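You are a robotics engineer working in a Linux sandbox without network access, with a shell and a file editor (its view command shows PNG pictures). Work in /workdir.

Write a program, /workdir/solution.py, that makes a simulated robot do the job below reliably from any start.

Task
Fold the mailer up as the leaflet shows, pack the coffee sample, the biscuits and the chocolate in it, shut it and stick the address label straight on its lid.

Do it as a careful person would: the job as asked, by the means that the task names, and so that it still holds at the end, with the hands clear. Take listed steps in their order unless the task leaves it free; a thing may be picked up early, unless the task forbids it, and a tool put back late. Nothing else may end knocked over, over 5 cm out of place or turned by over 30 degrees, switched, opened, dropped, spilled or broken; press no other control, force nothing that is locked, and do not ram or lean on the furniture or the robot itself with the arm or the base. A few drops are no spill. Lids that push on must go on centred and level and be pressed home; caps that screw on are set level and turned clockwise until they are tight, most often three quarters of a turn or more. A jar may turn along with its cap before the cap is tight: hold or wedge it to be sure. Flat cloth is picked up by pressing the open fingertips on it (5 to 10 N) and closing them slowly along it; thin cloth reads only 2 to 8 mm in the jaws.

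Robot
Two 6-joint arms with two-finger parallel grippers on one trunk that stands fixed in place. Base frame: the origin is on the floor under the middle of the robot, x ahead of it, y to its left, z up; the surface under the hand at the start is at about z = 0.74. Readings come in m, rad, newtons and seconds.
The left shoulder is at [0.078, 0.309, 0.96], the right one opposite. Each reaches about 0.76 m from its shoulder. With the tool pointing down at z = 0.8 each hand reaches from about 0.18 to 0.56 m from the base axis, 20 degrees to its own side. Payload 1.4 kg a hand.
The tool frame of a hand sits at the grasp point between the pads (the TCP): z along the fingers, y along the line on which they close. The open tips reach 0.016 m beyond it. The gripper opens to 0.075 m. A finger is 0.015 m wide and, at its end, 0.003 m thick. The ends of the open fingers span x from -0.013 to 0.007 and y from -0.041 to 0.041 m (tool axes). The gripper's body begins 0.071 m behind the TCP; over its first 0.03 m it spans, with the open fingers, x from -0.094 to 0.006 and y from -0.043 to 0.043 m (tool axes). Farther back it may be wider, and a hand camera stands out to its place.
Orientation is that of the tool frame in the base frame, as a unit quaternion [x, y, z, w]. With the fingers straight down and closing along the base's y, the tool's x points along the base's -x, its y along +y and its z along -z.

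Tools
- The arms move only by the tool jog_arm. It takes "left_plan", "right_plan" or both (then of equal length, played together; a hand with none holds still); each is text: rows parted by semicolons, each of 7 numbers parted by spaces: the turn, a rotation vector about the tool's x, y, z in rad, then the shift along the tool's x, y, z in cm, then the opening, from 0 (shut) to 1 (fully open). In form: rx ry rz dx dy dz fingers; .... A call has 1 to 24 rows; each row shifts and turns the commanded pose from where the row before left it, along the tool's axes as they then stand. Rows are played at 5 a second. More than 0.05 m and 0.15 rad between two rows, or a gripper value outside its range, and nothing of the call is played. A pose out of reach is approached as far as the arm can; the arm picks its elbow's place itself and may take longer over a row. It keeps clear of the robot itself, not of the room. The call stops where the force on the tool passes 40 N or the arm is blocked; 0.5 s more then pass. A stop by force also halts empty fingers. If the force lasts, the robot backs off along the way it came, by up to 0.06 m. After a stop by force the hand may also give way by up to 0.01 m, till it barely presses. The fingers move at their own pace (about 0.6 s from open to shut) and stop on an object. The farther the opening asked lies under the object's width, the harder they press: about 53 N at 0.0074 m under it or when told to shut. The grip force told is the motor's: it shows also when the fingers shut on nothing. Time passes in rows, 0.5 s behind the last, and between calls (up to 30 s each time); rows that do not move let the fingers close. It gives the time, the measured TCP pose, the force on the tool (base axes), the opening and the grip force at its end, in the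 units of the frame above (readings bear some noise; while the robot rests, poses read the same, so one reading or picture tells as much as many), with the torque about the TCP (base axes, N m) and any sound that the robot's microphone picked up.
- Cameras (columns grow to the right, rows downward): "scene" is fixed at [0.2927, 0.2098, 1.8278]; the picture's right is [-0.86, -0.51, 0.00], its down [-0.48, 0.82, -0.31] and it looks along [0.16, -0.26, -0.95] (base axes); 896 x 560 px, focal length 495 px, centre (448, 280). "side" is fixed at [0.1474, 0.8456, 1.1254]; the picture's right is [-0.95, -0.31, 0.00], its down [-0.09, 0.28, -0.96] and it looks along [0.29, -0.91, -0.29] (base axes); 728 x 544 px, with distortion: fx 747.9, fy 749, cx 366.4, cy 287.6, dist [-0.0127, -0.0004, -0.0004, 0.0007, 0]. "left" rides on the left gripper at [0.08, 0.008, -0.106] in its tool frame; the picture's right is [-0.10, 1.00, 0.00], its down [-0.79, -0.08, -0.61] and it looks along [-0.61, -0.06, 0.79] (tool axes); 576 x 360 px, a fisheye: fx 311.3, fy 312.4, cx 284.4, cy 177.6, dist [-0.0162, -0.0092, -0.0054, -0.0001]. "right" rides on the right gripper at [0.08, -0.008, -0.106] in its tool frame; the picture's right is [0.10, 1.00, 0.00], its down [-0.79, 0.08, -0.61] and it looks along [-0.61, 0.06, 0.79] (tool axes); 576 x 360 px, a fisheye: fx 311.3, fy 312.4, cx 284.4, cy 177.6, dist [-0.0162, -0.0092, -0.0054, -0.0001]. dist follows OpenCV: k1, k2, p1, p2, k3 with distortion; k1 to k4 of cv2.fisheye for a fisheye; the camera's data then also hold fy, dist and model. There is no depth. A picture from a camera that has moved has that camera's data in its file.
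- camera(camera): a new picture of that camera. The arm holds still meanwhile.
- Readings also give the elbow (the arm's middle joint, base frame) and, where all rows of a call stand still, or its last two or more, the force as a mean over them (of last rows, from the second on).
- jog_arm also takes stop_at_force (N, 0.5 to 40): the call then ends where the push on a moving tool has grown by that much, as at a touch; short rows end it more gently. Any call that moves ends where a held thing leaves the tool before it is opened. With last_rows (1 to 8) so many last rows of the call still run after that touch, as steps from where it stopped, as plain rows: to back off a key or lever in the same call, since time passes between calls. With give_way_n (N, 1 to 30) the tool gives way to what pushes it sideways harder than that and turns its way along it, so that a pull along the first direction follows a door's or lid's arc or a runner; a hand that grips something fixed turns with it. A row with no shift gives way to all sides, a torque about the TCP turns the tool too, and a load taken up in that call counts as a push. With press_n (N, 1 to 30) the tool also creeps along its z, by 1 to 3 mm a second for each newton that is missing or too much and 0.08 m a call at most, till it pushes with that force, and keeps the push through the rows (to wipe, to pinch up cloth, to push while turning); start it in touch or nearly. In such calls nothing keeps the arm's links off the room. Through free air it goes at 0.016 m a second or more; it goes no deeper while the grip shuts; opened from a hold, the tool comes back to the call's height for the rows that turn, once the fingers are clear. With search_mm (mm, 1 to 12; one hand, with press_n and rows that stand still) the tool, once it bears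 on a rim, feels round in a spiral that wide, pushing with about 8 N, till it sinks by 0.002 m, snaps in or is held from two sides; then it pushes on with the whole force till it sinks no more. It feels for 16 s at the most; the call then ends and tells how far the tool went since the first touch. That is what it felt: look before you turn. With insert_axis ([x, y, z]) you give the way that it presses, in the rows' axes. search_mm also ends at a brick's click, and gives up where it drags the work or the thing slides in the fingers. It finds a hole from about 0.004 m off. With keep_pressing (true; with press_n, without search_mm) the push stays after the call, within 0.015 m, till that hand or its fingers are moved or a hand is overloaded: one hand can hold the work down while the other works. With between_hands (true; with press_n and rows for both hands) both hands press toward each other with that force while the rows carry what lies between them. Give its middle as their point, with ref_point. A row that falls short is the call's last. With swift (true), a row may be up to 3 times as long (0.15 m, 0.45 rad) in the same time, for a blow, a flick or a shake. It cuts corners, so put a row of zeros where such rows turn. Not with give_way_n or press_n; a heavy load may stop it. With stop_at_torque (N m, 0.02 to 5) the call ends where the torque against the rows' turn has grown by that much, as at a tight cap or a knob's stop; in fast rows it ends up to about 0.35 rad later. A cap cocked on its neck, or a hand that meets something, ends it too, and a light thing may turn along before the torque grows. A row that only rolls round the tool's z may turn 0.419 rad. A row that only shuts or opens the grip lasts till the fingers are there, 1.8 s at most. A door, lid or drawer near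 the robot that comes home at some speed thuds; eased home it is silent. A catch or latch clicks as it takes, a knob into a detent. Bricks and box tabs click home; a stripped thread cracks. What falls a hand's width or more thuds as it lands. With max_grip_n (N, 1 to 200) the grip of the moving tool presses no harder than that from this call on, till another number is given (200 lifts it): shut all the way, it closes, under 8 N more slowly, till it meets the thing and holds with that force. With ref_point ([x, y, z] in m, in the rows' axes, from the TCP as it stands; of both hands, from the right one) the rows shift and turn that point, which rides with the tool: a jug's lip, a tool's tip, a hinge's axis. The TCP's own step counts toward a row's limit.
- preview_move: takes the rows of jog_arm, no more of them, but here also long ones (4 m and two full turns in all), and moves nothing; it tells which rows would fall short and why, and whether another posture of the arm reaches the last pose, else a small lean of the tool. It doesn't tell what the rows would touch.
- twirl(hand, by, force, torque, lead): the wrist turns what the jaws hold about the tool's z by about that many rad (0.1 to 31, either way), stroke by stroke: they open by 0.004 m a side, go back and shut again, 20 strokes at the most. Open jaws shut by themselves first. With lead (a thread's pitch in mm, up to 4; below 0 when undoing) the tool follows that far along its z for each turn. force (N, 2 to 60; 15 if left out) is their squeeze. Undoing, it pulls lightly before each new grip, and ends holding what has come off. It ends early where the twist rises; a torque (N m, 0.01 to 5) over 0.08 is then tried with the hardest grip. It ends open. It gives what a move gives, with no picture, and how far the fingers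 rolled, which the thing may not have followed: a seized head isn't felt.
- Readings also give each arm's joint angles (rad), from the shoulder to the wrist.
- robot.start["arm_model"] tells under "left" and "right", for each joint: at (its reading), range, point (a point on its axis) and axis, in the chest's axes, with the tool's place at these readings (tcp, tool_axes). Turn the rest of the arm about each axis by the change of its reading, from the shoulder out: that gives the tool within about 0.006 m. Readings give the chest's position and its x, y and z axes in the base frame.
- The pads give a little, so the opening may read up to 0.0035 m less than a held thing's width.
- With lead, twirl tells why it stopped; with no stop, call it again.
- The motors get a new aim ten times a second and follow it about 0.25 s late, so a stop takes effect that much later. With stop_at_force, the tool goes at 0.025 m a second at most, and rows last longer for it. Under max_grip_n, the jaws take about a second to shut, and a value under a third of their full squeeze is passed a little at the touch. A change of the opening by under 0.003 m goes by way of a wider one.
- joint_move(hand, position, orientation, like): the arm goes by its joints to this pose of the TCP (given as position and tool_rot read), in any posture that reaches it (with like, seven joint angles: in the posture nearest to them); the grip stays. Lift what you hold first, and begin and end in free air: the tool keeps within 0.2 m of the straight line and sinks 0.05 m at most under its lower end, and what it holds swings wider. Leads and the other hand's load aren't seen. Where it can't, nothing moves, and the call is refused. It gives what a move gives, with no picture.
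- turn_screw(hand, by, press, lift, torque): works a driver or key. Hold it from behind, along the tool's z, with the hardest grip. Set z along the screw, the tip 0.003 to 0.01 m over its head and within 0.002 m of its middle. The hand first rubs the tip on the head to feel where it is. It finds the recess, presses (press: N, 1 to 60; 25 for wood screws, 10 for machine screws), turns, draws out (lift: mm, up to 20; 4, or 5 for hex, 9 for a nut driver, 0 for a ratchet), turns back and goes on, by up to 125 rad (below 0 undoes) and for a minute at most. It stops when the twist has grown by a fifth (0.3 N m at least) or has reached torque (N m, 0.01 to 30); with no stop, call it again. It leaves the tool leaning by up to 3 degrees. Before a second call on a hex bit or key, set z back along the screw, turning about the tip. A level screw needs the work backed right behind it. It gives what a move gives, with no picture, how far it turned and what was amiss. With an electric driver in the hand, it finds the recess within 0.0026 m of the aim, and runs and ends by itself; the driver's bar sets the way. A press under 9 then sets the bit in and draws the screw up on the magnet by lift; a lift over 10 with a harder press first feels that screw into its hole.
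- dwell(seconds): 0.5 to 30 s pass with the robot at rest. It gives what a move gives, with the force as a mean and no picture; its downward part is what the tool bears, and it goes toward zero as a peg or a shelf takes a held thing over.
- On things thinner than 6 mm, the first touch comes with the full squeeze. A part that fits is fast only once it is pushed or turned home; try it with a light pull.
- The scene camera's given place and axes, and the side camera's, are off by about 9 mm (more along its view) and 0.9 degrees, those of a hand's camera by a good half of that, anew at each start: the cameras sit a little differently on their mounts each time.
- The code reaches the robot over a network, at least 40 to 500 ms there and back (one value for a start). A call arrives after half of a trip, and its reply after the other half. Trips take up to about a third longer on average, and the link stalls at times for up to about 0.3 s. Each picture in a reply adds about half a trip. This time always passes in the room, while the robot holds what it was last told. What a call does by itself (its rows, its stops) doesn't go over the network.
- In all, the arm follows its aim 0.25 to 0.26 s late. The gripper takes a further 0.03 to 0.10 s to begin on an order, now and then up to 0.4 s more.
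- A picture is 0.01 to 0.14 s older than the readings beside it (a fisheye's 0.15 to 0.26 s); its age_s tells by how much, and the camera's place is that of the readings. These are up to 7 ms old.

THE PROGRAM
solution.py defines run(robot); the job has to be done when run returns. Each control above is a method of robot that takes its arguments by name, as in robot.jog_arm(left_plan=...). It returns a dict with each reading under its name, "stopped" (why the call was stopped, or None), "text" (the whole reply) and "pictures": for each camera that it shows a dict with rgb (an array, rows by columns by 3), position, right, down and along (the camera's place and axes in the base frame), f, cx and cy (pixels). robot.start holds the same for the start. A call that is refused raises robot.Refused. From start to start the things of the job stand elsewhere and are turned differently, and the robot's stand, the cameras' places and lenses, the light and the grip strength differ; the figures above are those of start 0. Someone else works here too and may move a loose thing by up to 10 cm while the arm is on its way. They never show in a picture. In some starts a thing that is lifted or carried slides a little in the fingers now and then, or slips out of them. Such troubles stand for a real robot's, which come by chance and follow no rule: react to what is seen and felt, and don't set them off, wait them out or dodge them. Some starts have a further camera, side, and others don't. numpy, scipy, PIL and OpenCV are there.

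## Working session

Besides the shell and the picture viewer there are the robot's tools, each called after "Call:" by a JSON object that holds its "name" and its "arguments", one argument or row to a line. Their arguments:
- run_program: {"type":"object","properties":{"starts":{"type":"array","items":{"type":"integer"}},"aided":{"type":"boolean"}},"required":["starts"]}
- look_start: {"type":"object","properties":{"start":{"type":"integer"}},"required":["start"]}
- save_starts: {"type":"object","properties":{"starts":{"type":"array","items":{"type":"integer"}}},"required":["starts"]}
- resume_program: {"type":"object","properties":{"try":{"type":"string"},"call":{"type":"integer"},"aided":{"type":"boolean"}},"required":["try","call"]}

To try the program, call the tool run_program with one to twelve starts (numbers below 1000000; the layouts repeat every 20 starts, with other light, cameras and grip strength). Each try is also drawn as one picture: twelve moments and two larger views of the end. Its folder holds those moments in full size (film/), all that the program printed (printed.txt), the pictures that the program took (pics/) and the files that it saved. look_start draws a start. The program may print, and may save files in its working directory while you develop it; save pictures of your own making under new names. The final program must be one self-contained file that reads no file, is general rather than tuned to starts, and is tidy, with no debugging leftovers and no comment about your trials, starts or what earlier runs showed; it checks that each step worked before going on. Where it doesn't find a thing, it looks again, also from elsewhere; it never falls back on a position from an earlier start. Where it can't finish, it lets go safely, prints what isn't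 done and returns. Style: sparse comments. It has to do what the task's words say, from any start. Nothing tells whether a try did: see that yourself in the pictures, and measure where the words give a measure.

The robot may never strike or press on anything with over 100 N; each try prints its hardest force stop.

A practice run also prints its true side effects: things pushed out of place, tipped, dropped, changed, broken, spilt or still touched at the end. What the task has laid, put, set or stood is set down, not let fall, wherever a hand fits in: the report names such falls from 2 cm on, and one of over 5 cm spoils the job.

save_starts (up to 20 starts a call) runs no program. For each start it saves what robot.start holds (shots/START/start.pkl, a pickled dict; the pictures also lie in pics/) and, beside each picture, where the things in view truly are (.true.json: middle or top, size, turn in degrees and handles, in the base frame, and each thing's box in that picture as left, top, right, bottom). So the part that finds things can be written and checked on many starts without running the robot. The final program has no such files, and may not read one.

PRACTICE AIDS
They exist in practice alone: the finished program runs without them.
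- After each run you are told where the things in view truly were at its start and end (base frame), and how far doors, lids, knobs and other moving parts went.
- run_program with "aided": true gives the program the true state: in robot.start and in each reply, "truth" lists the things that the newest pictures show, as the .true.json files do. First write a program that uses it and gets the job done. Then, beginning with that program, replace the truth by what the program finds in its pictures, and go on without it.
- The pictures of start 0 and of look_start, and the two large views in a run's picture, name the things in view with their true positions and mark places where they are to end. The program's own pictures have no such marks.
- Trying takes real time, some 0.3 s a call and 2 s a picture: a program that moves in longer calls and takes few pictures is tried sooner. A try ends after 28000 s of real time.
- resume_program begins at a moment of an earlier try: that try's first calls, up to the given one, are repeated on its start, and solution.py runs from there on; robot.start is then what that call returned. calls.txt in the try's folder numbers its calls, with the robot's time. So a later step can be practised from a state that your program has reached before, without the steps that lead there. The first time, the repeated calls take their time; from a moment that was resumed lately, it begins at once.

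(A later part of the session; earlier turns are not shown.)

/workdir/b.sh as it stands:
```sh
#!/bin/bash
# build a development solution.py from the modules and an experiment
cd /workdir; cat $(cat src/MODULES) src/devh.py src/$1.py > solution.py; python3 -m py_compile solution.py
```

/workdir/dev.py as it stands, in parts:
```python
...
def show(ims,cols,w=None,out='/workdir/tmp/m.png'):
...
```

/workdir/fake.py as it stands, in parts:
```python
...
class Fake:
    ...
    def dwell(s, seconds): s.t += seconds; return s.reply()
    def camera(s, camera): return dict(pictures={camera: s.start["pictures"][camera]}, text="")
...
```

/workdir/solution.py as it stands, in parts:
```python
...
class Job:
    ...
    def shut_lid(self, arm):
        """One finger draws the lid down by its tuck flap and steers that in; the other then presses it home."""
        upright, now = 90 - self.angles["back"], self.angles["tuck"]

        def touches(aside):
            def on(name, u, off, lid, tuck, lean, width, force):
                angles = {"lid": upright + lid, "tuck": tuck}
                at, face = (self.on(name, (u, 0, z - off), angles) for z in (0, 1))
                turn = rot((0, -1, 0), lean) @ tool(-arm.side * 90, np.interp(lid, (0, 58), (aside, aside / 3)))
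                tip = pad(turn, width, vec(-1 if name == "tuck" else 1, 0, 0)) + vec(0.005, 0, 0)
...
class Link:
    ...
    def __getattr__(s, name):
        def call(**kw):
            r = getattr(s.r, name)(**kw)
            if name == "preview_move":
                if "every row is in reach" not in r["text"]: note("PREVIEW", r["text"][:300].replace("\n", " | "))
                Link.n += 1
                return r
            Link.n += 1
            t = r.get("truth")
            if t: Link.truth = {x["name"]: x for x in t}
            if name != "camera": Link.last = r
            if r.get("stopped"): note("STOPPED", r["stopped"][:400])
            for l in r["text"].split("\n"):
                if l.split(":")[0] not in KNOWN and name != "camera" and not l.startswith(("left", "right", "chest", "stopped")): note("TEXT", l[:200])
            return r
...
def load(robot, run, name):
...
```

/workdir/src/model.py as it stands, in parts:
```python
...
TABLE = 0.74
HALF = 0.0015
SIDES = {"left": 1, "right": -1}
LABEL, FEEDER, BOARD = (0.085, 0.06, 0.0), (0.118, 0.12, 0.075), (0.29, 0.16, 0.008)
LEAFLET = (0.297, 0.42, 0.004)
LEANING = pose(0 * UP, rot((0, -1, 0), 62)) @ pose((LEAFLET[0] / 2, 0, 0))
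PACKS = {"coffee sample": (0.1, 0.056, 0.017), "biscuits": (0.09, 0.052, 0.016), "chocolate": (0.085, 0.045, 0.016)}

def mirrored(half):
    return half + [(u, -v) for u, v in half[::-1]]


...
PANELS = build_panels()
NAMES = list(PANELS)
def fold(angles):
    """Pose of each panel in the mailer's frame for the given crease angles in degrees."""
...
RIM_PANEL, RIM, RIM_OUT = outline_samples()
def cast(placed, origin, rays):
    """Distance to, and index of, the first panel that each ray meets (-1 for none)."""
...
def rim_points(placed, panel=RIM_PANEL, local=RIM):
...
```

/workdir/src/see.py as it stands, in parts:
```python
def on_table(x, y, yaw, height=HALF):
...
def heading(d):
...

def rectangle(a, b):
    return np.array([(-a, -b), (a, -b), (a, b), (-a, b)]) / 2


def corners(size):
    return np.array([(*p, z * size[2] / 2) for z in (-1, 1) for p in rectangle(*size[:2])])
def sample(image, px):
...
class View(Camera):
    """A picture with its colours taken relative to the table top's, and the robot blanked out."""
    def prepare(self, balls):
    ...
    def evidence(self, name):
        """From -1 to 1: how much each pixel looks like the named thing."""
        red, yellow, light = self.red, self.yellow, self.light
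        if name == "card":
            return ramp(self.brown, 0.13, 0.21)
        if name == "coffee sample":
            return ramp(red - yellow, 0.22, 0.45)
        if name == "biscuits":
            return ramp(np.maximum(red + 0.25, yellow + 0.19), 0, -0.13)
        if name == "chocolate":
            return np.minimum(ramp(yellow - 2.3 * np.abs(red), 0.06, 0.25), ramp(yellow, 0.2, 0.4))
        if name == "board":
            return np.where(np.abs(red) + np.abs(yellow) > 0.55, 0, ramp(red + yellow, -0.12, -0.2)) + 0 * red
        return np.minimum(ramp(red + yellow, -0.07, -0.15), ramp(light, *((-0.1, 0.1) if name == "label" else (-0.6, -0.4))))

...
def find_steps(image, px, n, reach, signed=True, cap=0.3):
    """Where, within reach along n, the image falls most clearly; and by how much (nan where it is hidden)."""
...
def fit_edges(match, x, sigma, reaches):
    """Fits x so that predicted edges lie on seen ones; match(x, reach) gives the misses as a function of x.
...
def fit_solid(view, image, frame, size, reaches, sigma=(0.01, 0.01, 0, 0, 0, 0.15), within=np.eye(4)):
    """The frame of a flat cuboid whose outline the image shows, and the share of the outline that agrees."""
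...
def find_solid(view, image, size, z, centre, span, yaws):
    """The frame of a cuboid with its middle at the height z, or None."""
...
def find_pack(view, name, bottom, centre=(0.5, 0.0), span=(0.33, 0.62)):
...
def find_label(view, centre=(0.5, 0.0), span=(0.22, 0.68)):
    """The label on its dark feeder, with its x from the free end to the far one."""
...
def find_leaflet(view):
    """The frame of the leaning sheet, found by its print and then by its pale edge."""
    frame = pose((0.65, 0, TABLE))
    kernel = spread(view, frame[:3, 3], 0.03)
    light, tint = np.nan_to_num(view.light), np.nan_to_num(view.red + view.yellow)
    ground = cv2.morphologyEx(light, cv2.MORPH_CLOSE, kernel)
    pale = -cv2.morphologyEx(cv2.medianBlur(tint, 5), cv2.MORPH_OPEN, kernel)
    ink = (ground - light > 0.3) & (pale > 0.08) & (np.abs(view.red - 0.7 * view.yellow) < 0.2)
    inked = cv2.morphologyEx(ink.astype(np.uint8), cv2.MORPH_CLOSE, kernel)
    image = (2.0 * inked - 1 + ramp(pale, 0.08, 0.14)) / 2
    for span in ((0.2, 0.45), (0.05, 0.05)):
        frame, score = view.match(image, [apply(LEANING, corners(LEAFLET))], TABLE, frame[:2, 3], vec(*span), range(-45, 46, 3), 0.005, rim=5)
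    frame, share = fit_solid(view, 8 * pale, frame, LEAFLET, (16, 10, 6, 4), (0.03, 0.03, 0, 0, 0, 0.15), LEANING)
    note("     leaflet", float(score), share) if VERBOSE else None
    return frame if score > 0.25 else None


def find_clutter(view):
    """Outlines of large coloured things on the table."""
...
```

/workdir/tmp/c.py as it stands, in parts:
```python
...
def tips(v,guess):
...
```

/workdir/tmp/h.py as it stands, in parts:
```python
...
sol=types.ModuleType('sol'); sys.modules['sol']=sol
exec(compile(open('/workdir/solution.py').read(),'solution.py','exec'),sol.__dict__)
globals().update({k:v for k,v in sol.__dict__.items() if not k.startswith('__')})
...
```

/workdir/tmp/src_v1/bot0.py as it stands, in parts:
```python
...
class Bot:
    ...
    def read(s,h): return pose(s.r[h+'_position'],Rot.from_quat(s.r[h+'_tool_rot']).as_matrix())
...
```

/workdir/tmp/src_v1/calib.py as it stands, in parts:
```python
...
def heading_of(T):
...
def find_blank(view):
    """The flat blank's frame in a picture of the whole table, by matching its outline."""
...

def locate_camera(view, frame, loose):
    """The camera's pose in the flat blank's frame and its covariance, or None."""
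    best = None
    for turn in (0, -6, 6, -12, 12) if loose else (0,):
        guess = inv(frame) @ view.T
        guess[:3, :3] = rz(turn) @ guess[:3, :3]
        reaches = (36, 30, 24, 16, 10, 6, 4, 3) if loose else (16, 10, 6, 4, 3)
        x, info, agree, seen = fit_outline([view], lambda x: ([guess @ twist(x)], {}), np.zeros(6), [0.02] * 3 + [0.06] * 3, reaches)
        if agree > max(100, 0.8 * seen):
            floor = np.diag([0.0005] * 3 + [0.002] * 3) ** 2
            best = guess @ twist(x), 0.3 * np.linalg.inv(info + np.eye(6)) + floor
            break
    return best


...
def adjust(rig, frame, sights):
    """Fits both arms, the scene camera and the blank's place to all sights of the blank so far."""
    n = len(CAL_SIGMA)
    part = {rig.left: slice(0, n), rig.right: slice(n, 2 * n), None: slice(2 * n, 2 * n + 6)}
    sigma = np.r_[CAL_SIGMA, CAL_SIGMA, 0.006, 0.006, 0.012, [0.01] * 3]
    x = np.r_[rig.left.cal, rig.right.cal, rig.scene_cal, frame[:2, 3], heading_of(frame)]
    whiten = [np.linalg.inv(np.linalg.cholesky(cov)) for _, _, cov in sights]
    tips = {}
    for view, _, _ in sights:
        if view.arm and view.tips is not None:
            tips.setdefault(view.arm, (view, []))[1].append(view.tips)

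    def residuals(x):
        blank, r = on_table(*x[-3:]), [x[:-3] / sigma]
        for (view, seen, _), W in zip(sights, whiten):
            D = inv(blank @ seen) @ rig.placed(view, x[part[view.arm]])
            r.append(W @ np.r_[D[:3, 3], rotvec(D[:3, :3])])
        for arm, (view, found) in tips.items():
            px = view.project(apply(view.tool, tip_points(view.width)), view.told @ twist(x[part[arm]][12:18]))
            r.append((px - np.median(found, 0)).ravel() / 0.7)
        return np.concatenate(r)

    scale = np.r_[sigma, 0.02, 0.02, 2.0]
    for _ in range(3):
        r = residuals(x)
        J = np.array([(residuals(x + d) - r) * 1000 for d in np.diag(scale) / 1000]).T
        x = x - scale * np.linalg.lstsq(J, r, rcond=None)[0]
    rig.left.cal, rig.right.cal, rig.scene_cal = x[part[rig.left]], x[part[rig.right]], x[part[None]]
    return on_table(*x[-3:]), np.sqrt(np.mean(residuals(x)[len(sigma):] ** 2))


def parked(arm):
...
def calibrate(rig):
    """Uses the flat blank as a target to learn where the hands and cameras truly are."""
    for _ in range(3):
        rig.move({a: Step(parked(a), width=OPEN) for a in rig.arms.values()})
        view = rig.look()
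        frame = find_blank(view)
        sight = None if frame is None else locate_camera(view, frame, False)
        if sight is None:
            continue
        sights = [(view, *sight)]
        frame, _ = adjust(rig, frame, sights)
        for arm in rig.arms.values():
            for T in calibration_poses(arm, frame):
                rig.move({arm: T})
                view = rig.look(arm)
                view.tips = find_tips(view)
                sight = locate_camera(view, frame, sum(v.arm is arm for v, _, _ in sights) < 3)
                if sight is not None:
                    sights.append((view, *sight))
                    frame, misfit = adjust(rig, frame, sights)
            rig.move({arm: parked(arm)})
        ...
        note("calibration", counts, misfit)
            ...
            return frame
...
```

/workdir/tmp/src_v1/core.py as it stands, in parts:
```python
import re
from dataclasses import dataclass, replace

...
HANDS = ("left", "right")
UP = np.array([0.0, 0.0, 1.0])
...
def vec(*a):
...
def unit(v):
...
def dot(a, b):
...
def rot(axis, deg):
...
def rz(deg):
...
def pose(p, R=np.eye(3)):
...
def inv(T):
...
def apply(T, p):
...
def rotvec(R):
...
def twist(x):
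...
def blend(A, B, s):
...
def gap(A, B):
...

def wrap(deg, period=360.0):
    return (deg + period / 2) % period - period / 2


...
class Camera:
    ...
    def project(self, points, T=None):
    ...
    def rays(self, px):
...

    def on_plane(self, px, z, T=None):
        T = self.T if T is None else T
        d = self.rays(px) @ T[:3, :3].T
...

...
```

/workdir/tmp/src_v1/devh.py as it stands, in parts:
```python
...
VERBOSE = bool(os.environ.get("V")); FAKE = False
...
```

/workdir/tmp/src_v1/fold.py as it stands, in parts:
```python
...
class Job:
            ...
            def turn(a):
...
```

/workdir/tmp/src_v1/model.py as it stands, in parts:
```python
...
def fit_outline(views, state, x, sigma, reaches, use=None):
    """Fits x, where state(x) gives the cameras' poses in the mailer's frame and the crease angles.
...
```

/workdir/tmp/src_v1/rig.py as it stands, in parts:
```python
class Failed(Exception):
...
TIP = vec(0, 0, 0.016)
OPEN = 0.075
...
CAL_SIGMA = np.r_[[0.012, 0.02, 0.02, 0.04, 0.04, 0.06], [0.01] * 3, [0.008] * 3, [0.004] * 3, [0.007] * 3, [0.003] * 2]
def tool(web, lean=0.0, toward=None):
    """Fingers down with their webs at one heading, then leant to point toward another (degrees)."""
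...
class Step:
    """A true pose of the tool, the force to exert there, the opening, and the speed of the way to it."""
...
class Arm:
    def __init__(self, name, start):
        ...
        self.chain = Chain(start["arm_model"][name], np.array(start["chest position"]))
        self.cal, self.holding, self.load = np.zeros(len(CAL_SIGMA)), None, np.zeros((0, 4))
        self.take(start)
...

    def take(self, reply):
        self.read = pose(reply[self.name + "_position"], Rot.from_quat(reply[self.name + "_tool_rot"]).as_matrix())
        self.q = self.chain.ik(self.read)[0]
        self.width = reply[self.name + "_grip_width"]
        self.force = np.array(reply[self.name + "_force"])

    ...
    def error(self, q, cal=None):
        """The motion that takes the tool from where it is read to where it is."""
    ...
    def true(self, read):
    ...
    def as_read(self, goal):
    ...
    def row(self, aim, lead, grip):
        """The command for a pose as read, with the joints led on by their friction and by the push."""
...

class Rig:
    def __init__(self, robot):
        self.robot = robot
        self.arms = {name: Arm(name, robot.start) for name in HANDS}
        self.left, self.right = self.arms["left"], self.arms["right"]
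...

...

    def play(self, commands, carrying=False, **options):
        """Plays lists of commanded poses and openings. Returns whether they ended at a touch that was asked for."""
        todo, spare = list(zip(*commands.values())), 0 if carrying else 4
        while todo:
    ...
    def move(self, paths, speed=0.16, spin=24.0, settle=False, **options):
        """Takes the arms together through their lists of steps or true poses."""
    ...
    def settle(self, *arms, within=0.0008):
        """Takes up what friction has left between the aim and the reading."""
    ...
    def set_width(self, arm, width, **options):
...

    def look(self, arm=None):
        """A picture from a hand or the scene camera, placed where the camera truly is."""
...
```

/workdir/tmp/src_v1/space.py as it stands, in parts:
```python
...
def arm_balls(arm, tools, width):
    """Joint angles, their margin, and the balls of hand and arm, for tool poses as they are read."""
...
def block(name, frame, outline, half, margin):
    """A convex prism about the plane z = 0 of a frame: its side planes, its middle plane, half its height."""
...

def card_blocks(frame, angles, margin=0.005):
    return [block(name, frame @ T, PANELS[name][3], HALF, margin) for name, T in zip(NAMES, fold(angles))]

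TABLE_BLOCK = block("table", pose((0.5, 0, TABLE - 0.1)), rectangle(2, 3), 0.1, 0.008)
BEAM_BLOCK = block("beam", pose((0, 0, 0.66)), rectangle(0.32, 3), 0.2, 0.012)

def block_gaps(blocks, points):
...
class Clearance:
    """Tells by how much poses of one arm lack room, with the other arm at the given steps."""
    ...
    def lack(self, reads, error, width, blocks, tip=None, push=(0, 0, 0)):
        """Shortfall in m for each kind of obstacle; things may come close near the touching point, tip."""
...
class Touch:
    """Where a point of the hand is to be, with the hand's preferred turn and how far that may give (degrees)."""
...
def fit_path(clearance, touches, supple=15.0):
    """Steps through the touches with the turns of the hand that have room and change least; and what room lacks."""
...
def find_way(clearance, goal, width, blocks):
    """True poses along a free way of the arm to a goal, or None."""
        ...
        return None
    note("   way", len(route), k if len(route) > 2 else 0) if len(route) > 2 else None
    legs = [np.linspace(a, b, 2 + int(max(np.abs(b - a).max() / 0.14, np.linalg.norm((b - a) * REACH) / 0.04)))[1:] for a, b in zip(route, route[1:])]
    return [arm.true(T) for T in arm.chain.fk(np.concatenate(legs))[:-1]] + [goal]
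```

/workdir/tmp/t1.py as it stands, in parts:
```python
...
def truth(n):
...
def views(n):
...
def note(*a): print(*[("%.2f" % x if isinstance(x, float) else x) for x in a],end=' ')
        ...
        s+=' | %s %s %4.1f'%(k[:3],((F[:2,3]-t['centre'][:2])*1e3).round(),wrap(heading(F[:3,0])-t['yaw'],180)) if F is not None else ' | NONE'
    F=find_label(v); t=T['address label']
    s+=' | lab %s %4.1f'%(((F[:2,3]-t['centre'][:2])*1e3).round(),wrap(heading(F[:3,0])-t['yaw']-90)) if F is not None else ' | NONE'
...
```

View /workdir/tmp/m.png

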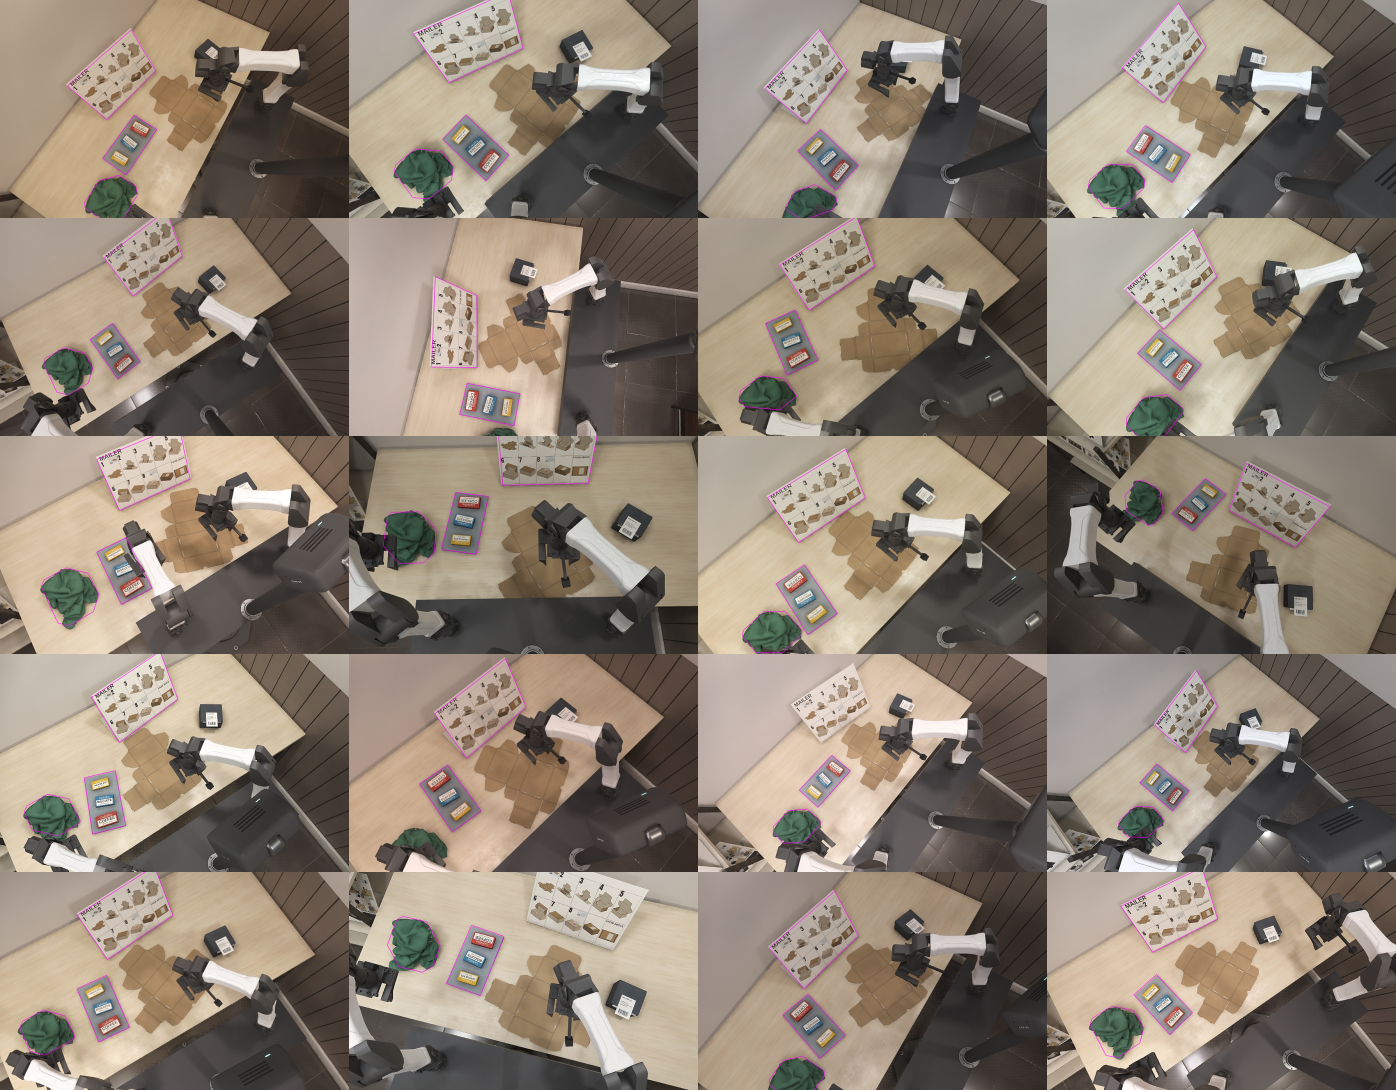

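```bash
cd /workdir && python3 - <<'EOF'
s=open('src/see.py').read()
s=s.replace("    return frame if score > 0.25 else None","    return frame if score + share > 0.6 else None")
open('src/see.py','w').write(s)

s=open('src/space.py').read()
s=s.replace('''def rectangle(a, b):
    return np.array([(-a, -b), (a, -b), (a, b), (-a, b)]) / 2


''','')
s=s.replace('''def card_blocks(''','''def cuboid(name, frame, size, margin):
    return block(name, frame, rectangle(*size[:2]), size[2] / 2, margin)


def card_blocks(''')
s=s.replace('''TABLE_BLOCK = block("table", pose((0.5, 0, TABLE - 0.1)), rectangle(2, 3), 0.1, 0.008)
BEAM_BLOCK = block("beam", pose((0, 0, 0.66)), rectangle(0.32, 3), 0.2, 0.012)''','''TABLE_BLOCK = cuboid("table", pose((0.5, 0, TABLE - 0.1)), (2, 3, 0.2), 0.008)
BEAM_BLOCK = cuboid("beam", pose((0, 0, 0.66)), (0.32, 3, 0.4), 0.012)''')
s=s.replace('''    note("   way", len(route), k if len(route) > 2 else 0) if len(route) > 2 else None\n''','')
open('src/space.py','w').write(s)

s=open('src/rig.py').read()
s=s.replace('''        todo, spare = list(''','''        if self.robot is None:
            for arm in commands:
                arm.read, arm.width = arm.aim, arm.grip * OPEN
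            return False
        todo, spare = list(''')
i=s.index('    def look(self')
s=s[:i]+'''    def wait(self, seconds):
        if self.robot:
            self.robot.dwell(seconds=seconds)

    def grip(self, arm, least, most):
        """Shuts the fingers and makes sure that they hold something of that width."""
        self.set_width(arm, 0)
        note("  gripped", arm.name, arm.width * 1e3) if self.robot else None
        if self.robot and not least <= arm.width <= most:
            raise Failed(f"the {arm.name} hand missed its grip")

    def look(self, arm=None):
        """A picture from a hand or the scene camera, placed where the camera truly is."""
        name = arm.name if arm else "scene"
        view = View(self.robot.camera(camera=name)["pictures"][name])
        view.told, view.hand = view.T, arm and arm.name
        if arm:
            view.q, view.tool, view.width = arm.q, arm.read, arm.width
        view.T, balls = self.placed(view), []
        for each in self.arms.values():
            _, _, centres, radii = arm_balls(each, each.read, each.width)
            balls.append(np.c_[apply(each.error(each.q), centres), radii])
        view.prepare(np.concatenate(balls))
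        return view

    def placed(self, view, cal=None):
        if view.hand is None:
            return view.told @ twist(self.scene_cal if cal is None else cal)
        arm = self.arms[view.hand]
        cal = arm.cal if cal is None else cal
        return arm.error(view.q, cal) @ view.told @ twist(cal[12:18])
'''
s=s.replace('''class Rig:
    def __init__''','''class Rig:
    """Both arms and the cameras. Without a robot it only pretends to move, for rehearsals."""

    def __init__''')
open('src/rig.py','w').write(s)

s=open('src/calib.py').read()
i=s.index('def locate_camera')
s='\n\n'+s[i:]
s=s.replace("fit_outline([view], lambda x: ([guess @ twist(x)], {}), np.zeros(6), [0.02] * 3 + [0.06] * 3, reaches)","fit_card([view], lambda x: ([guess @ twist(x)], {}), np.zeros(6), [0.02] * 3 + [0.06] * 3, reaches)")
s=s.replace("part = {rig.left: slice(0, n), rig.right: slice(n, 2 * n),",'part = {"left": slice(0, n), "right": slice(n, 2 * n),')
s=s.replace("heading_of(frame)","heading(frame[:3, 0])").replace("view.arm","view.hand").replace("x[part[rig.left]], x[part[rig.right]]",'x[part["left"]], x[part["right"]]')
s=s.replace("for arm, (view, found) in tips.items():","for hand, (view, found) in tips.items():").replace("x[part[arm]][12:18]","x[part[hand]][12:18]")
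s=s.replace("v.arm is arm","v.hand == arm.name")
s=s.replace("frame = find_blank(view)","frame = find_mailer(view, {}, on_table(0.4, -0.05, 0), (0.22, 0.4), 60)")
open('src/calib.py','w').write(s)
EOF
cat > src/track.py <<'EOF'


def find_mailer(view, angles, near, span, turn):
    """The mailer's frame by a search for its outline, or None."""
    faces = [apply(T, np.c_[pts, 0 * pts[:, 0]]) for T, (_, _, _, pts) in zip(fold(angles), PANELS.values())]
    yaws = heading(near[:3, 0]) + np.arange(-turn, turn + 1, 3)
    frame, score = view.match(view.evidence("card"), faces, TABLE + HALF, near[:2, 3], vec(*span), yaws, 0.005)
    return frame if score > 0.2 else None


def card_edges(view, T, placed, reach):
    """The rim points that a camera at T sees as edges, where the picture shows them, and how clearly."""
    M, P = placed[RIM_PANEL, :3, :3], rim_points(placed)
    along, out = np.einsum("nij,nj->ni", M, np.cross(UP, RIM_OUT)), np.einsum("nij,nj->ni", M, RIM_OUT)
    px, ahead, outside, above = view.project(P + 0.001 * np.array([0 * P, along, out, M[:, :, 2]]), T)
    n = (ahead - px)[:, ::-1] * (1, -1) / (np.linalg.norm(ahead - px, axis=1, keepdims=True) + 1e-9)
    n *= np.sign(dot(outside - px, n) + 1e-12)[:, None]
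    local = RIM + HALF * np.sign(dot(above - px, n))[:, None] * UP
    px = view.project(rim_points(placed, RIM_PANEL, local), T)
    k = np.flatnonzero((px > 3).all(1) & (px < vec(*view.light.shape[::-1]) - 4).all(1) & (apply(inv(T), P)[:, 2] > 0.01))
    if len(k):
        k = k[np.isfinite(sample(view.light, px[k]))]
    if not len(k):
        return k, local[k], n[k], px[k], np.zeros(0), np.zeros(0)
    beyond = px[k] + vec(1.5, 4, min(reach, 12))[:, None, None] * n[k]
    depth, first = (a.reshape(3, -1) for a in cast(placed, T[:3, 3], view.rays(beyond.reshape(-1, 2)) @ T[:3, :3].T))
    free = (first < 0).all(0)
    behind = depth - np.linalg.norm(P[k] - T[:3, 3], axis=1)
    inner = (first[0] == first[1]) & (first[0] >= 0) & (behind[:2] > 0.008).all(0) & (dot(M[k, :, 2], placed[first[0], :3, 2]) ** 2 < 0.8)
    target, strength = find_steps(view.brown, px[k], n[k], reach)
    shade, contrast = find_steps(view.light, px[k], n[k], reach, signed=False)
    target, strength = np.where(free[:, None], target, shade), np.where(free, strength / 0.08, contrast / 0.12)
    use = (free | inner) & np.isfinite(strength)
    k = k[use]
    return k, local[k], n[k], target[use], strength[use], dot(target[use] - px[k], n[k])


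def fit_card(views, state, x, sigma, reaches):
    """Fits x, where state(x) gives the cameras' poses in the mailer's frame and the crease angles."""
    def match(x, reach):
        cams, angles = state(x)
        found = [card_edges(view, T, fold(angles), reach) for view, T in zip(views, cams)]

        def misses(x):
            cams, angles = state(x)
            placed, r = fold(angles), []
            for view, T, (k, local, n, target, strength, _) in zip(views, cams, found):
                r.append(dot(view.project(rim_points(placed, RIM_PANEL[k], local), T) - target, n)[strength > 1])
            return np.concatenate(r)

        return misses, sum(len(f[0]) for f in found)

    return fit_edges(match, x, sigma, reaches)


def agreement(views, frame, angles):
    """Grows with each predicted edge point that the pictures show, and falls with each that they do not."""
    total, placed = 0, fold(angles)
    for view in views:
        reach = 5 if view.hand else 2
        _, _, _, _, strength, miss = card_edges(view, inv(frame) @ view.T, placed, reach)
        total += (np.clip(strength - 0.3, 0, 1) * (1 - 0.5 * (miss / reach) ** 2) - 0.55).sum()
    return total


def shapes(part):
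    """The states that a part of the mailer may be found in."""
    if part in SIDES:
        rolls = ((0, 0, 0), (15, 0, 0), (30, 10, 0), (42, 30, 2), (50, 44, 2), (60, 44, 2), (50, 44, 30), (51, 45, 62), (68, 62, 80), ROLLED)
        return [dict(zip(side_parts(part), roll)) for roll in rolls]
    return [{part: a} for a in range(0, 113, 8)]


def track(views, frame, angles, parts):
    """The mailer's frame and crease angles after the given parts may have moved; corrects the views' poses too."""
    def refine(frame, angles, names, reaches):
        hands = [view for view in views if view.hand]

        def state(x):
            T = frame @ pose((*x[:2], 0), rz(x[2]))
            cams = {view: view.T @ twist(x[3 + 6 * k:]) for k, view in enumerate(hands)}
            bent = {**angles, **dict(zip(names, x[3 + 6 * len(hands):]))}
            return [inv(T) @ cams.get(view, view.T) for view in views], bent, T

        sigma = [0.006, 0.006, 2] + ([0.0015] * 3 + [0.007] * 3) * len(hands) + [8] * len(names)
        x = np.r_[np.zeros(3 + 6 * len(hands)), [angles[name] for name in names]]
        x, _, agree, seen = fit_card(views, lambda x: state(x)[:2], x, sigma, reaches)
        return *state(x)[::-1], agree, seen

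    found = find_mailer(views[0], angles, frame, (0.13, 0.13), 39)
    tries = [refine(start, angles, [], (12, 7, 4)) for start in (frame, found) if start is frame or start is not None and distance(start, frame) > 0.008]
    frame, _, cams, _, _ = max(tries, key=lambda t: t[3])
    told = [view.T for view in views]
    for view, T in zip(views, cams):
        view.T = frame @ T
    for part in parts:
        angles = max(({**angles, **shape} for shape in [{}] + shapes(part)), key=lambda a: agreement(views, frame, a))
    for view, T in zip(views, told):
        view.T = T
    frame, angles, cams, agree, seen = refine(frame, angles, [name for part in parts for name in shapes(part)[0]], (8, 5, 3))
    for view, T in zip(views, cams):
        view.T = frame @ T
    return frame, angles, agree, seen
EOF
python3 - <<'EOF'
s=open('/workdir/src/model.py').read()
s=s.replace('''def mirrored(half):''','''ROLLED = (89.6, 80.5, 99.0)


def side_parts(side):
    return [f"{side} {part}" for part in ("outer", "top", "inner")]


def opposite(side):
    return HANDS[side == "left"]


def mirrored(half):''').replace('0.016)}\n\n\nROLLED','0.016)}\nROLLED')
open('/workdir/src/model.py','w').write(s)
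s=open('/workdir/src/core.py').read()
s=s.replace('''def wrap(''','''def distance(A, B):
    """How far apart two frames put things near them."""
    return np.dot(gap(A, B), (1, 0.12))


def wrap(''')
open('/workdir/src/core.py','w').write(s)
s=open('/workdir/src/core.py').read()
i=s.index('\n    def on_plane')
s=s[:i].replace("import re\n","import copy\nimport itertools\nimport re\n")
open('/workdir/src/core.py','w').write(s)
EOF
cat > src/job.py <<'EOF'


def pad(turn, width, side):
    """The end of the inner pad of that finger which stands toward the given direction."""
    return vec(0.001, np.sign(turn[:, 1] @ side) * width / 2, 0.016)


class Bench:
    """What is known of the table, and the ways of bringing a hand to work on it."""

    def __init__(self, rig, frame):
        self.rig, self.frame, self.angles = rig, frame, dict.fromkeys(NAMES, 0.0)
        self.things, self.packs, self.stowed, self.label = {}, {}, [], None
        self.lack = 0.0

    def observe(self, *parts, hands=HANDS):
        """Looks where the mailer is and how the given parts stand. Returns how far it has moved."""
        if self.rig.robot is None:
            return 0.0
        for _ in range(2):
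            self.views = [self.rig.look()] + [self.rig.look(self.rig.arms[hand]) for hand in hands]
            frame, angles, agree, seen = self.track(parts)
            if agree > max(60, 0.5 * seen):
                moved, self.frame, self.angles = distance(frame, self.frame), frame, angles
                return moved
            hands = HANDS
        raise Failed("the mailer is not seen clearly")

    def track(self, parts):
        return track(self.views, self.frame, self.angles, parts)

    def survey(self, views):
        """Notes the packs, the label and what else stands on the table."""
        for view in views:
            if "board" not in self.things or not view.hand:
                board = find_solid(view, view.evidence("board"), BOARD, TABLE + BOARD[2] / 2, (0.5, 0), (0.25, 0.55), range(0, 180, 4))
                if board is not None:
                    self.things["board"] = cuboid("board", board, BOARD, 0.006)
            for name in PACKS:
                if name not in self.stowed and (name not in self.packs or not view.hand):
                    self.see_pack(view, name)
            if self.label is None or not view.hand:
                self.see_label(view)
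            if not view.hand:
                leaflet = find_leaflet(view)
                if leaflet is not None:
                    self.things["leaflet"] = cuboid("leaflet", leaflet @ LEANING, LEAFLET, 0.015)
                for k, outline in enumerate(find_clutter(view)):
                    self.things[k] = block("clutter", pose((0, 0, TABLE + 0.03)), outline, 0.03, 0.005)

    def see_pack(self, view, name, **where):
        frame = find_pack(view, name, TABLE + BOARD[2], **where)
        if frame is not None:
            on_board = "board" in self.things and block_gaps([self.things["board"]], frame[:3, 3] * (1, 1, 0) + TABLE * UP)[0] < 0.005
            bottom = self.bed_height(name) if self.inside(frame) else TABLE + on_board * BOARD[2]
            if abs(bottom - TABLE - BOARD[2]) > 0.002:
                frame = find_pack(view, name, bottom, frame[:2, 3], (0.05, 0.05))
        if frame is not None:
            self.packs[name] = frame
        return frame is not None

    def see_label(self, view, **where):
        frame = find_label(view, **where)
        if frame is not None:
            self.label = frame
            self.things["feeder"] = cuboid("feeder", frame @ pose((0.041, 0, -FEEDER[2] / 2)), FEEDER, 0.012)
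        return frame is not None

    def inside(self, frame):
        return self.angles["left inner"] > 80 and (np.abs(apply(inv(self.frame), frame[:3, 3])[:2]) < (0.059, 0.085)).all()

    def bed_height(self, name):
        return TABLE + 2 * HALF + sum(PACKS[other][2] for other in self.stowed if other != name)

    def blocks(self, angles={}, without=(), margin=0.005, frame=None):
        card = card_blocks(self.frame if frame is None else frame, {**self.angles, **angles}, margin)
        packs = [cuboid(name, T, PACKS[name], margin) for name, T in self.packs.items()]
        return [TABLE_BLOCK, *(b for b in [*self.things.values(), *card, *packs] if b[0] not in without)]

    def touch(self, at, turn, tip=TIP, width=0.0, give=(0, 0, 0), push=(0, 0, 0), speed=None, angles={}, without=(), frame=None):
        """A touch given in the mailer's frame."""
        T = self.frame if frame is None else frame
        return Touch(apply(T, at), T[:3, :3] @ turn, self.blocks(angles, without, frame=frame), vec(*tip), width, give, T[:3, :3] @ push, speed, angles)

    def touch_at(self, frame, at, turn, **options):
        """A touch given in another frame than the mailer's."""
        T = inv(self.frame) @ frame
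        return self.touch(apply(T, at), T[:3, :3] @ turn, **options)

    def on(self, name, point, angles={}):
        """Where a point of the flat blank (mm) lies once the creases are bent."""
        return apply(fold({**self.angles, **angles})[NAMES.index(name)], vec(*point) / 1000)

    def clearance(self, arm, steps=None):
        other = self.rig.other(arm)
        return Clearance(arm, other, ([Step(other.goal)] if other.holding else []) if steps is None else steps)

    def plan(self, arm, choices, others=None, supple=15.0, limit=0.007):
        """The steps of the first choice of touches that has room, else of the one that lacks least."""
        best, clearance = None, self.clearance(arm, others)
        for k, touches in enumerate(choices):
            steps, (lack, what) = fit_path(clearance, touches, supple)
            if best is None or lack < best[0]:
                best, self.planned = (lack, what, steps, k), touches
            if lack < 0.002:
                break
        note("  plan", sys._getframe(1).f_code.co_name, sys._getframe(2).f_code.co_name, arm.name, "lack %.1f" % (best[0] * 1e3), best[1], "choice", best[3]) if VERBOSE or self.rig.robot and best[0] > 0.002 else None
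        if best[0] > limit:
            raise Failed(f"the {arm.name} hand has no room ({best[1]})")
        self.lack = max(self.lack, best[0])
        return best[2]

    def choose(self, task, options):
        """The first option with which a rehearsal of the task finds room, else the one with which it lacks least."""
        best, failure = None, Failed("there is no room on the table")
        for k, option in enumerate(options):
            twin = copy.deepcopy(self, {id(self.rig.robot): None, id(self.__dict__.get("views")): None})
            twin.lack = 0.0
            try:
                task(twin, *option)
            except Failed as e:
                failure = e
                note("   option", k, show(option), e) if VERBOSE else None
                continue
            if best is None or twin.lack + 0.0002 * k < best[0]:
                best = twin.lack + 0.0002 * k, option, k
            if best[0] < 0.002 + 0.0004 * k:
                break
        if best is None:
            raise failure
        note(" chose", task.__name__, best[2], show(best[1]), "lack %.1f" % (best[0] * 1e3)) if self.rig.robot or VERBOSE else None
        return best[1]

    def perform(self, task, options):
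        return task(self, *self.choose(task, options))

    def until(self, done, act, what, tries=3):
        """Repeats an act, starting afresh after a mishap, until the result is there."""
        why = "it did not take"
        for _ in range(tries):
            if done():
                return
            try:
                act()
            except Failed as e:
                if self.rig.robot is None:
                    raise
                why = e
                note("MISHAP", what, e)
                self.recover()
        if not done():
            raise Failed(f"{what}: {why}")

    def recover(self):
        self.clear()
        self.observe(*self.loose)

    def go(self, arm, step, settle=True, ahead=()):
        """Takes a hand to a step by a free way, and the other hand out of the way of that and the steps ahead."""
        step, other = step if isinstance(step, Step) else Step(step), self.rig.other(arm)
        self.let_go(arm)
        width = arm.grip * OPEN if step.width is None else step.width
        if not other.holding and gap(other.goal, parked(other))[0] > 0.02 and ahead is not None:
            reads = other.aim[None]
            if self.clearance(other, [step, *ahead]).lack(reads, other.error(other.q)[None], other.width, [TABLE_BLOCK])[0][-2] > -0.01:
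                self.park(other)
        way = [step.pose]
        if self.rig.robot:
            way = find_way(self.clearance(arm, [Step(other.goal)]), step.pose, width, self.blocks(margin=0.012))
            if way is None:
                raise Failed(f"the {arm.name} hand has no free way")
            self.rig.move({arm: [Step(T, width=width) for T in way]}, speed=0.22, spin=32, settle=settle)
        else:
            self.rig.play({arm: [arm.row(arm.as_read(step.pose), arm.lead, width / OPEN)]})

    def park(self, arm):
        if gap(arm.goal, parked(arm))[0] > 0.02:
            self.go(arm, parked(arm), settle=False, ahead=None)

    def approach(self, arm, choices, look=None, **options):
        """Plans and goes to the first step; anew, if the work is then seen to lie elsewhere. Returns the other steps."""
        look, moved = look or (lambda: self.observe(hands=[arm.name])), 1.0
        for _ in range(5):
            steps = self.plan(arm, choices(), **options)
            self.go(arm, steps[0], ahead=steps[1:])
            if moved < 0.008 or self.rig.other(arm).holding:
                return steps[1:]
            moved = look()
            if moved < 0.001:
                return steps[1:]
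        raise Failed("the work does not lie still")

    def work(self, arm, choices, spots, force=20):
        """Like approach, with the other hand pressing the mailer down at one of the spots (u, v, opening)."""
        other, moved = self.rig.other(arm), 1.0
        for _ in range(5):
            steps = self.plan(arm, choices(), [])
            swept = list({b[1].tobytes(): b for t in self.planned for b in self.blocks(t.angles) + self.blocks()}.values())
            if other.holding and any(np.linalg.norm(apply(inv(self.frame), other.tip)[:2] - s[:2]) < 0.012 for s in spots):
                T = other.holding.pose
                stay = Touch(apply(T, TIP), T[:3, :3], swept, TIP, other.holding.width, (0, 0, 0))
                if fit_path(self.clearance(other, steps), [stay])[1][0] < 0.004:
                    self.go(arm, steps[0])
                    return steps[1:]

            def touches(u, v, width, web):
                path = [self.touch((u, v, z), tool(web, 10), TIP, width, (0, 40, 80)) for z in (0.03, 0.005)]
                return [path[0], replace(path[1], blocks=swept)]

            outward = self.outward(other)
            above, down = self.plan(other, [touches(*spot, outward + turn) for spot in spots for turn in (0, 10)], steps, 0.1)
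            self.let_go(other)
            self.go(arm, steps[0])
            self.go(other, above, ahead=None)
            if moved < 0.008 or (moved := self.observe()) < 0.001:
                self.press(other, down, TABLE + 2 * HALF, force)
                return steps[1:]
        raise Failed("the mailer does not lie still")

    def outward(self, arm):
        """The heading, in the mailer's frame, in which an arm reaches for it."""
        return heading(self.frame[:3, :3].T @ (self.frame[:3, 3] - arm.chain.point[0]))

    def press(self, arm, step, height, force):
        ends = apply(step.pose, [(x, 0, 0.016) for x in (-0.0055, 0.0065)])
        T = pose((height - ends[:, 2].min()) * UP) @ step.pose
        self.rig.move({arm: [Step(pose(0.004 * UP) @ T, speed=0.05), Step(T, -3 * UP, speed=0.007), Step(T, -force * UP)]})
        arm.holding = step

    def pinch(self, arm, steps, least=0.001, most=0.005):
        """Goes on to a grip on the card; the hand will later leave the way it came."""
        arm.holding = Step(arm.goal, width=steps[0].width)
        self.rig.move({arm: steps[0]}, speed=0.08)
        self.rig.settle(arm, within=0.0015)
        arm.leaving = inv(arm.goal) @ arm.holding.pose
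        self.rig.grip(arm, least, most)

    def let_go(self, arm):
        if arm.holding:
            self.rig.move({arm: arm.goal})
            if arm.leaving is not None:
                self.rig.set_width(arm, min(arm.holding.width, 0.035), max_grip_n=200)
            away = pose(0.025 * UP) @ arm.goal if arm.leaving is None else arm.goal @ arm.leaving
            arm.holding = arm.leaving = None
            self.rig.move({arm: away}, speed=0.09)

    def clear(self):
        """Lets go, and takes both hands out of the way."""
        for arm in sorted(self.rig.arms.values(), key=lambda a: a.holding is not None):
            self.let_go(arm)
            self.park(arm)
EOF
```

```text
(no output)
```

```bash
cd /workdir && python3 - <<'EOF'
s=open('src/job.py').read()
s=s.replace("        self.lack = 0.0\n\n    def observe","        self.views, self.lack = [], 0.0\n\n    def observe")
s=s.replace('id(self.__dict__.get("views")): None','id(self.views): []')
i,j=s.index('    def until('),s.index('    def go(')
s=s[:i]+'''    def until(self, done, act, what, parts=(), tries=3):
        """Repeats an act until a look at the given parts shows its result; starts afresh after a mishap."""
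        why = "it did not take"
        for _ in range(tries):
            if done():
                return
            try:
                act()
                self.observe(*parts)
            except Failed as e:
                if self.rig.robot is None:
                    raise
                why = e
                note("MISHAP", what, e)
                self.clear()
                self.observe(*parts)
        if not done():
            raise Failed(f"{what} ({why})")

'''+s[j:]
open('src/job.py','w').write(s)
s=open('src/rig.py').read()
s=s.replace("self.cal, self.holding, self.load = np.zeros(len(CAL_SIGMA)), None, np.zeros((0, 4))","self.cal, self.load = np.zeros(len(CAL_SIGMA)), np.zeros((0, 4))\n        self.holding = self.leaving = None")
open('src/rig.py','w').write(s)
EOF
cat > src/fold.py <<'EOF'


class Folding(Bench):
    def places(self, x, y, yaw, count=30):
        """Frames near a preferred one to which the mailer slides without touching anything; its own counts as nearer."""
        rim = rim_points(fold(self.angles))[::2]
        things = [BEAM_BLOCK, *self.things.values(), *(cuboid(n, T, PACKS[n], 0) for n, T in self.packs.items() if n not in self.stowed)]

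        def room(T):
            return block_gaps(things, apply(T, rim)).min()

        frames = [on_table(x + 0.02 * i, y + 0.025 * j, yaw + 9 * k) for i in range(-3, 5) for j in range(-6, 7) for k in range(-3, 4)]
        frames = sorted(frames + [self.frame], key=lambda T: distance(T, on_table(x, y, yaw)) - 0.03 * (T is self.frame))
        need = min(0.008, room(self.frame) - 0.002)
        free = (T for T in frames if T is self.frame or room(T) > 0.012 and all(room(blend(self.frame, T, s / 8)) > need for s in range(1, 8)))
        return itertools.islice(free, count)

    def rolled(self, side):
        return self.angles[f"{side} inner"] > 85

    def take_side(self, hand, side, place, to=None):
        """Grips a side's finished wall, or else its back ear, and slides the mailer to a place or turns its back wall."""
        arm, name, now = self.rig.arms[hand], f"{side} back ear", self.angles["back"]
        point = (90, SIDES[side] * 119, 0)

        def touches(lean):
            turn, at = tool(0, lean), self.on(name, point)
            above = at - 0.04 * turn[:, 2]
            if self.rolled(side):
                at = vec(0.0012 * lean - 0.032, SIDES[side] * 0.0897, 0.042)
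                above = at + 0.048 * UP
            path = [self.touch(p, turn, width=0.04) for p in (above, at)]
            if to is None:
                return path + [self.touch(at, turn, frame=blend(self.frame, place, s), without=(name, *side_parts(side))) for s in (0.33, 0.67, 1)]
            return path + [self.touch(self.on(name, point, {"back": a}), tool(0, lean + a - now), push=-7 * UP, angles={"back": a}, without=(name,))
                           for a in np.linspace(now, to, 7)[1:]]

        leans = (52, 46, 40, 25) if self.rolled(side) else (10, 20, 0, 30, 40) if to is None else min(52 - to + now, 10) + vec(0, 4, -5, 8)
        steps = self.approach(arm, lambda: map(touches, leans))
        self.pinch(arm, steps, *((0.006, 0.013) if self.rolled(side) else (0.001, 0.005)))
        self.rig.move({arm: steps[1:]}, speed=0.06, spin=20, settle=to is None)
        if to is None:
            self.frame = place
        else:
            self.angles["back"] = to

    def handles(self, *rest):
        sides = [side for side in HANDS if self.rolled(side)] or [side for side in HANDS if self.angles[f"{side} back ear"] > 75]
        return [(hand, side, *rest) for hand, side in sorted(itertools.product(HANDS, sides), key=lambda h: h[0] != h[1])]

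    def bring(self, place):
        def slide():
            self.perform(Folding.take_side, self.handles(place))
            self.let_go(next(arm for arm in self.rig.arms.values() if arm.leaving is not None))

        self.until(lambda: distance(self.frame, place) < 0.012, slide, "the mailer could not be moved", ["back"] * (self.angles["back"] > 10))

    def fold_up(self):
        self.perform(Folding.fold_back_ear, [(hand, side) for hand, side, in (("left", "left"), ("right", "right"), ("right", "left"), ("left", "right"))])
        self.perform(Folding.fold_back, ((T,) for T in self.places(0.345, -0.03, 0)))
        self.perform(Folding.fold_front, ((T, hand) for T in self.places(0.375, -0.035, 0) for hand in ("right", "left")))
        self.perform(Folding.fold_side, ((T, side) for T in self.places(0.335, -0.035, 0, 60) for side in ("right", "left")))
        self.perform(Folding.fold_side, ((T, HANDS[self.rolled("left")]) for T in self.places(0.335, -0.04, 0, 60)))

    def fold_back_ear(self, hand, side):
        arm, name, s = self.rig.arms[hand], f"{side} back ear", SIDES[side]
        hinge, out, spots = vec(0.09, s * 0.09, 0), vec(0, s, 0), [(0.092, -s * v, 0.05) for v in (0.04, 0.02, 0.06)]
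        self.turn_up(name, lambda: self.lift_edge(arm, name, hinge, out, 0.054, spots, 3.0),
                     lambda: self.fold_over(arm, name, hinge, out, 0.04, 0.054, spots, force=3.7))

    def turn_up(self, name, lift, lay_over):
        def act():
            if self.angles[name] < 12:
                lift()
                self.observe(name)
            if self.angles[name] >= 12:
                lay_over()

        self.until(lambda: self.angles[name] > 80, act, f"the {name} flap does not stand", [name], tries=5)

    def fold_back(self, place):
        self.bring(place)
        for side in HANDS:
            self.fold_back_ear(side, side)
        self.clear()
        for least, to in ((18, 50), (33, 78), (43, 97)):
            self.until(lambda: self.angles["back"] > least, lambda: self.perform(Folding.swing_back_wall, self.handles(to)),
                       "the back wall does not stand", ["back", "lid"])

    def swing_back_wall(self, hand, side, to):
        """Turns the back wall up by an ear, and lets it come back as far as it wants to."""
        arm, hinge = self.rig.arms[hand], self.frame @ pose((0.059, 0, 0))
        to = min(to, self.angles["back"] + 60)
        self.take_side(hand, side, None, to)
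        grasp, rest = inv(hinge) @ arm.goal, 0.53 * to - 3
        path = [Step(hinge @ pose(0 * UP, rot((0, -1, 0), a)) @ grasp, -4 * UP) for a in np.linspace(0, rest - to, 5)[1:]]
        self.rig.move({arm: path}, speed=0.06, spin=25)
        self.angles["back"] = rest
        self.let_go(arm)

    def fold_front(self, place, hand):
        self.bring(place)
        arm, s, out = self.rig.arms[hand], SIDES[hand], vec(-1, 0, 0)
        spots = [(0.026, -s * v, 0.06) for v in (0.033, 0.04, 0.025)]
        self.turn_up("front", lambda: self.lift_edge(arm, "front", vec(-0.059, s * 0.06, 0), out, 0.07, spots, 2.5),
                     lambda: self.fold_over(arm, "front", vec(-0.059, s * 0.05, 0), out, 0.053, 0.07, spots, 3.0, 18, 3.0, 35, (s * 90, -s * 15)))
        for side in (hand, opposite(hand)):
            name = f"{side} front ear"
            self.until(lambda: self.angles[name] > 72, lambda: self.sweep_ear(side), f"the {name} is not folded in", [name, "front"])
        self.clear()

    def webs(self, arm, out):
        """The two headings of the webs for closing along a direction, the easier first."""
        return sorted(heading(out) + vec(90, -90), key=lambda web: abs(wrap(web - self.outward(arm))))

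    def lift_edge(self, arm, name, hinge, out, radius, spots, lift, to=55):
        """Raises a flat panel by pressing a corner of one pad against its free edge and following its arc."""
        axis, edge, force, width = np.cross(out, UP), hinge + radius * out, 4 + lift, 0.045

        def touches(web, tilt):
            turn = tool(web, 8, heading(-out)) @ rot((0, 1, 0), tilt)
            turn = rz(4 * np.sign(tilt * turn[:, 0] @ axis)) @ turn
            how = dict(turn=turn, tip=pad(turn, width, out) - vec(0.0055 * np.sign(tilt), 0, 0), width=width)
            path = [self.touch(edge + 0.007 * out + z * UP, speed=0.04, **how) for z in (0.025, 0.005)]
            how.update(without=(name,))
            for off, down, inward, speed in ((6, 5, 0, 0.006), (6, 2, 0, 0.01), (-3, 2, 3, 0.006), (-3, 9, 3, 0.01),
                                             (-1, 5, force + 1, 0.003), (0, 0, force, 0.001)):
                path.append(self.touch(edge + off / 1000 * out, push=-down * UP - inward * out, speed=speed, **how))
            for a in np.linspace(0, to, 6)[1:]:
                R = rot(axis, a)
                push = R @ (min(a / 20, 1) * lift * UP - force * out)
                path.append(self.touch(hinge + radius * R @ out, push=push, speed=0.015, angles={name: a}, **how))
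            return path + [self.touch(hinge + radius * R @ out + 0.02 * out, angles={name: 0.5 * to}, **how)]

        steps = self.work(arm, lambda: (touches(web, tilt) for tilt in (-4, -14, 6, -24, 16, -34) for web in self.webs(arm, out)), spots)
        self.rig.move({arm: steps}, speed=0.08)
        self.angles[name] = 0.5 * to - 4

    def fold_over(self, arm, name, hinge, out, radius, edge, spots, force, press=10, seconds=0.5, lean=40, late=(0, 0)):
        """Gets under a raised panel, lays it right over and presses the crease; late is a roll and a lean aside on the way."""
        axis, start = np.cross(out, UP), self.angles[name]

        def touches(web):
            def turn(a):
                roll, aside = np.interp(a, (30, 110), (0, 1)) * vec(*late)
                return rot(-out, aside) @ tool(web + roll, np.interp(a, (35, 135), (lean, 12)), heading(-out))

            def along(a, push=0, shown=None):
                R = rot(axis, a)
                at = hinge + R @ (radius * out - 0.004 * UP)
                return self.touch(at, turn(a), push=R @ UP * push, angles={name: shown or a}, give=(15, 20, 30), without=(name,))

            path = [self.touch(hinge + r * out + z * UP, turn(0), give=(15, 20, 30), without=(name,) * (r < edge))
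                    for r, z in ((edge + 0.012, 0.03), (edge + 0.008, 0.006), (radius + 0.006, 0.005))]
            path += [along(max(a, start), force) for a in (20, 45, 65, 85, 110)]
            path += [replace(along(a), push=self.frame[:3, :3] @ (-force * out - down * UP)) for a, down in ((130, 1), (150, 3), (165, 6), (172, press))]
            return path + [along(a, 0, max(a, 95)) for a in (150, 120, 90, 70)]

        steps = self.work(arm, lambda: map(touches, self.webs(arm, out)), spots)
        self.rig.move({arm: steps[:-4]}, speed=0.07, spin=30)
        self.rig.wait(seconds)
        self.rig.move({arm: steps[-4:]}, speed=0.1, spin=30)
        self.angles[name] = 95.0

    def sweep_ear(self, side, to=153):
        """Swings a front ear of the standing wall inward with the closed fingers."""
        arm, name, s = self.rig.arms[side], f"{side} front ear", SIDES[side]

        def along(a, off=6, height=14, force=0.0, shown=None):
            angles = {"front": min(self.angles["front"], 92), name: a}
            at, face = (self.on(name, (-59 - height, s * 132, z - off), angles) for z in (0, 1))
            turn = tool(s * np.interp(a, (0, 170), (45, 0)), np.interp(a, (0, 90, 170), (32, 18, 0)), -s * min(a, 90) * 0.7)
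            return self.touch(at, turn, give=(15, 20, 50), push=force * unit(face - at), angles={**angles, name: shown or a})

        def touches():
            now = self.angles[name]
            path = [along(now, off=18, height=height) for height in (85, 14)]
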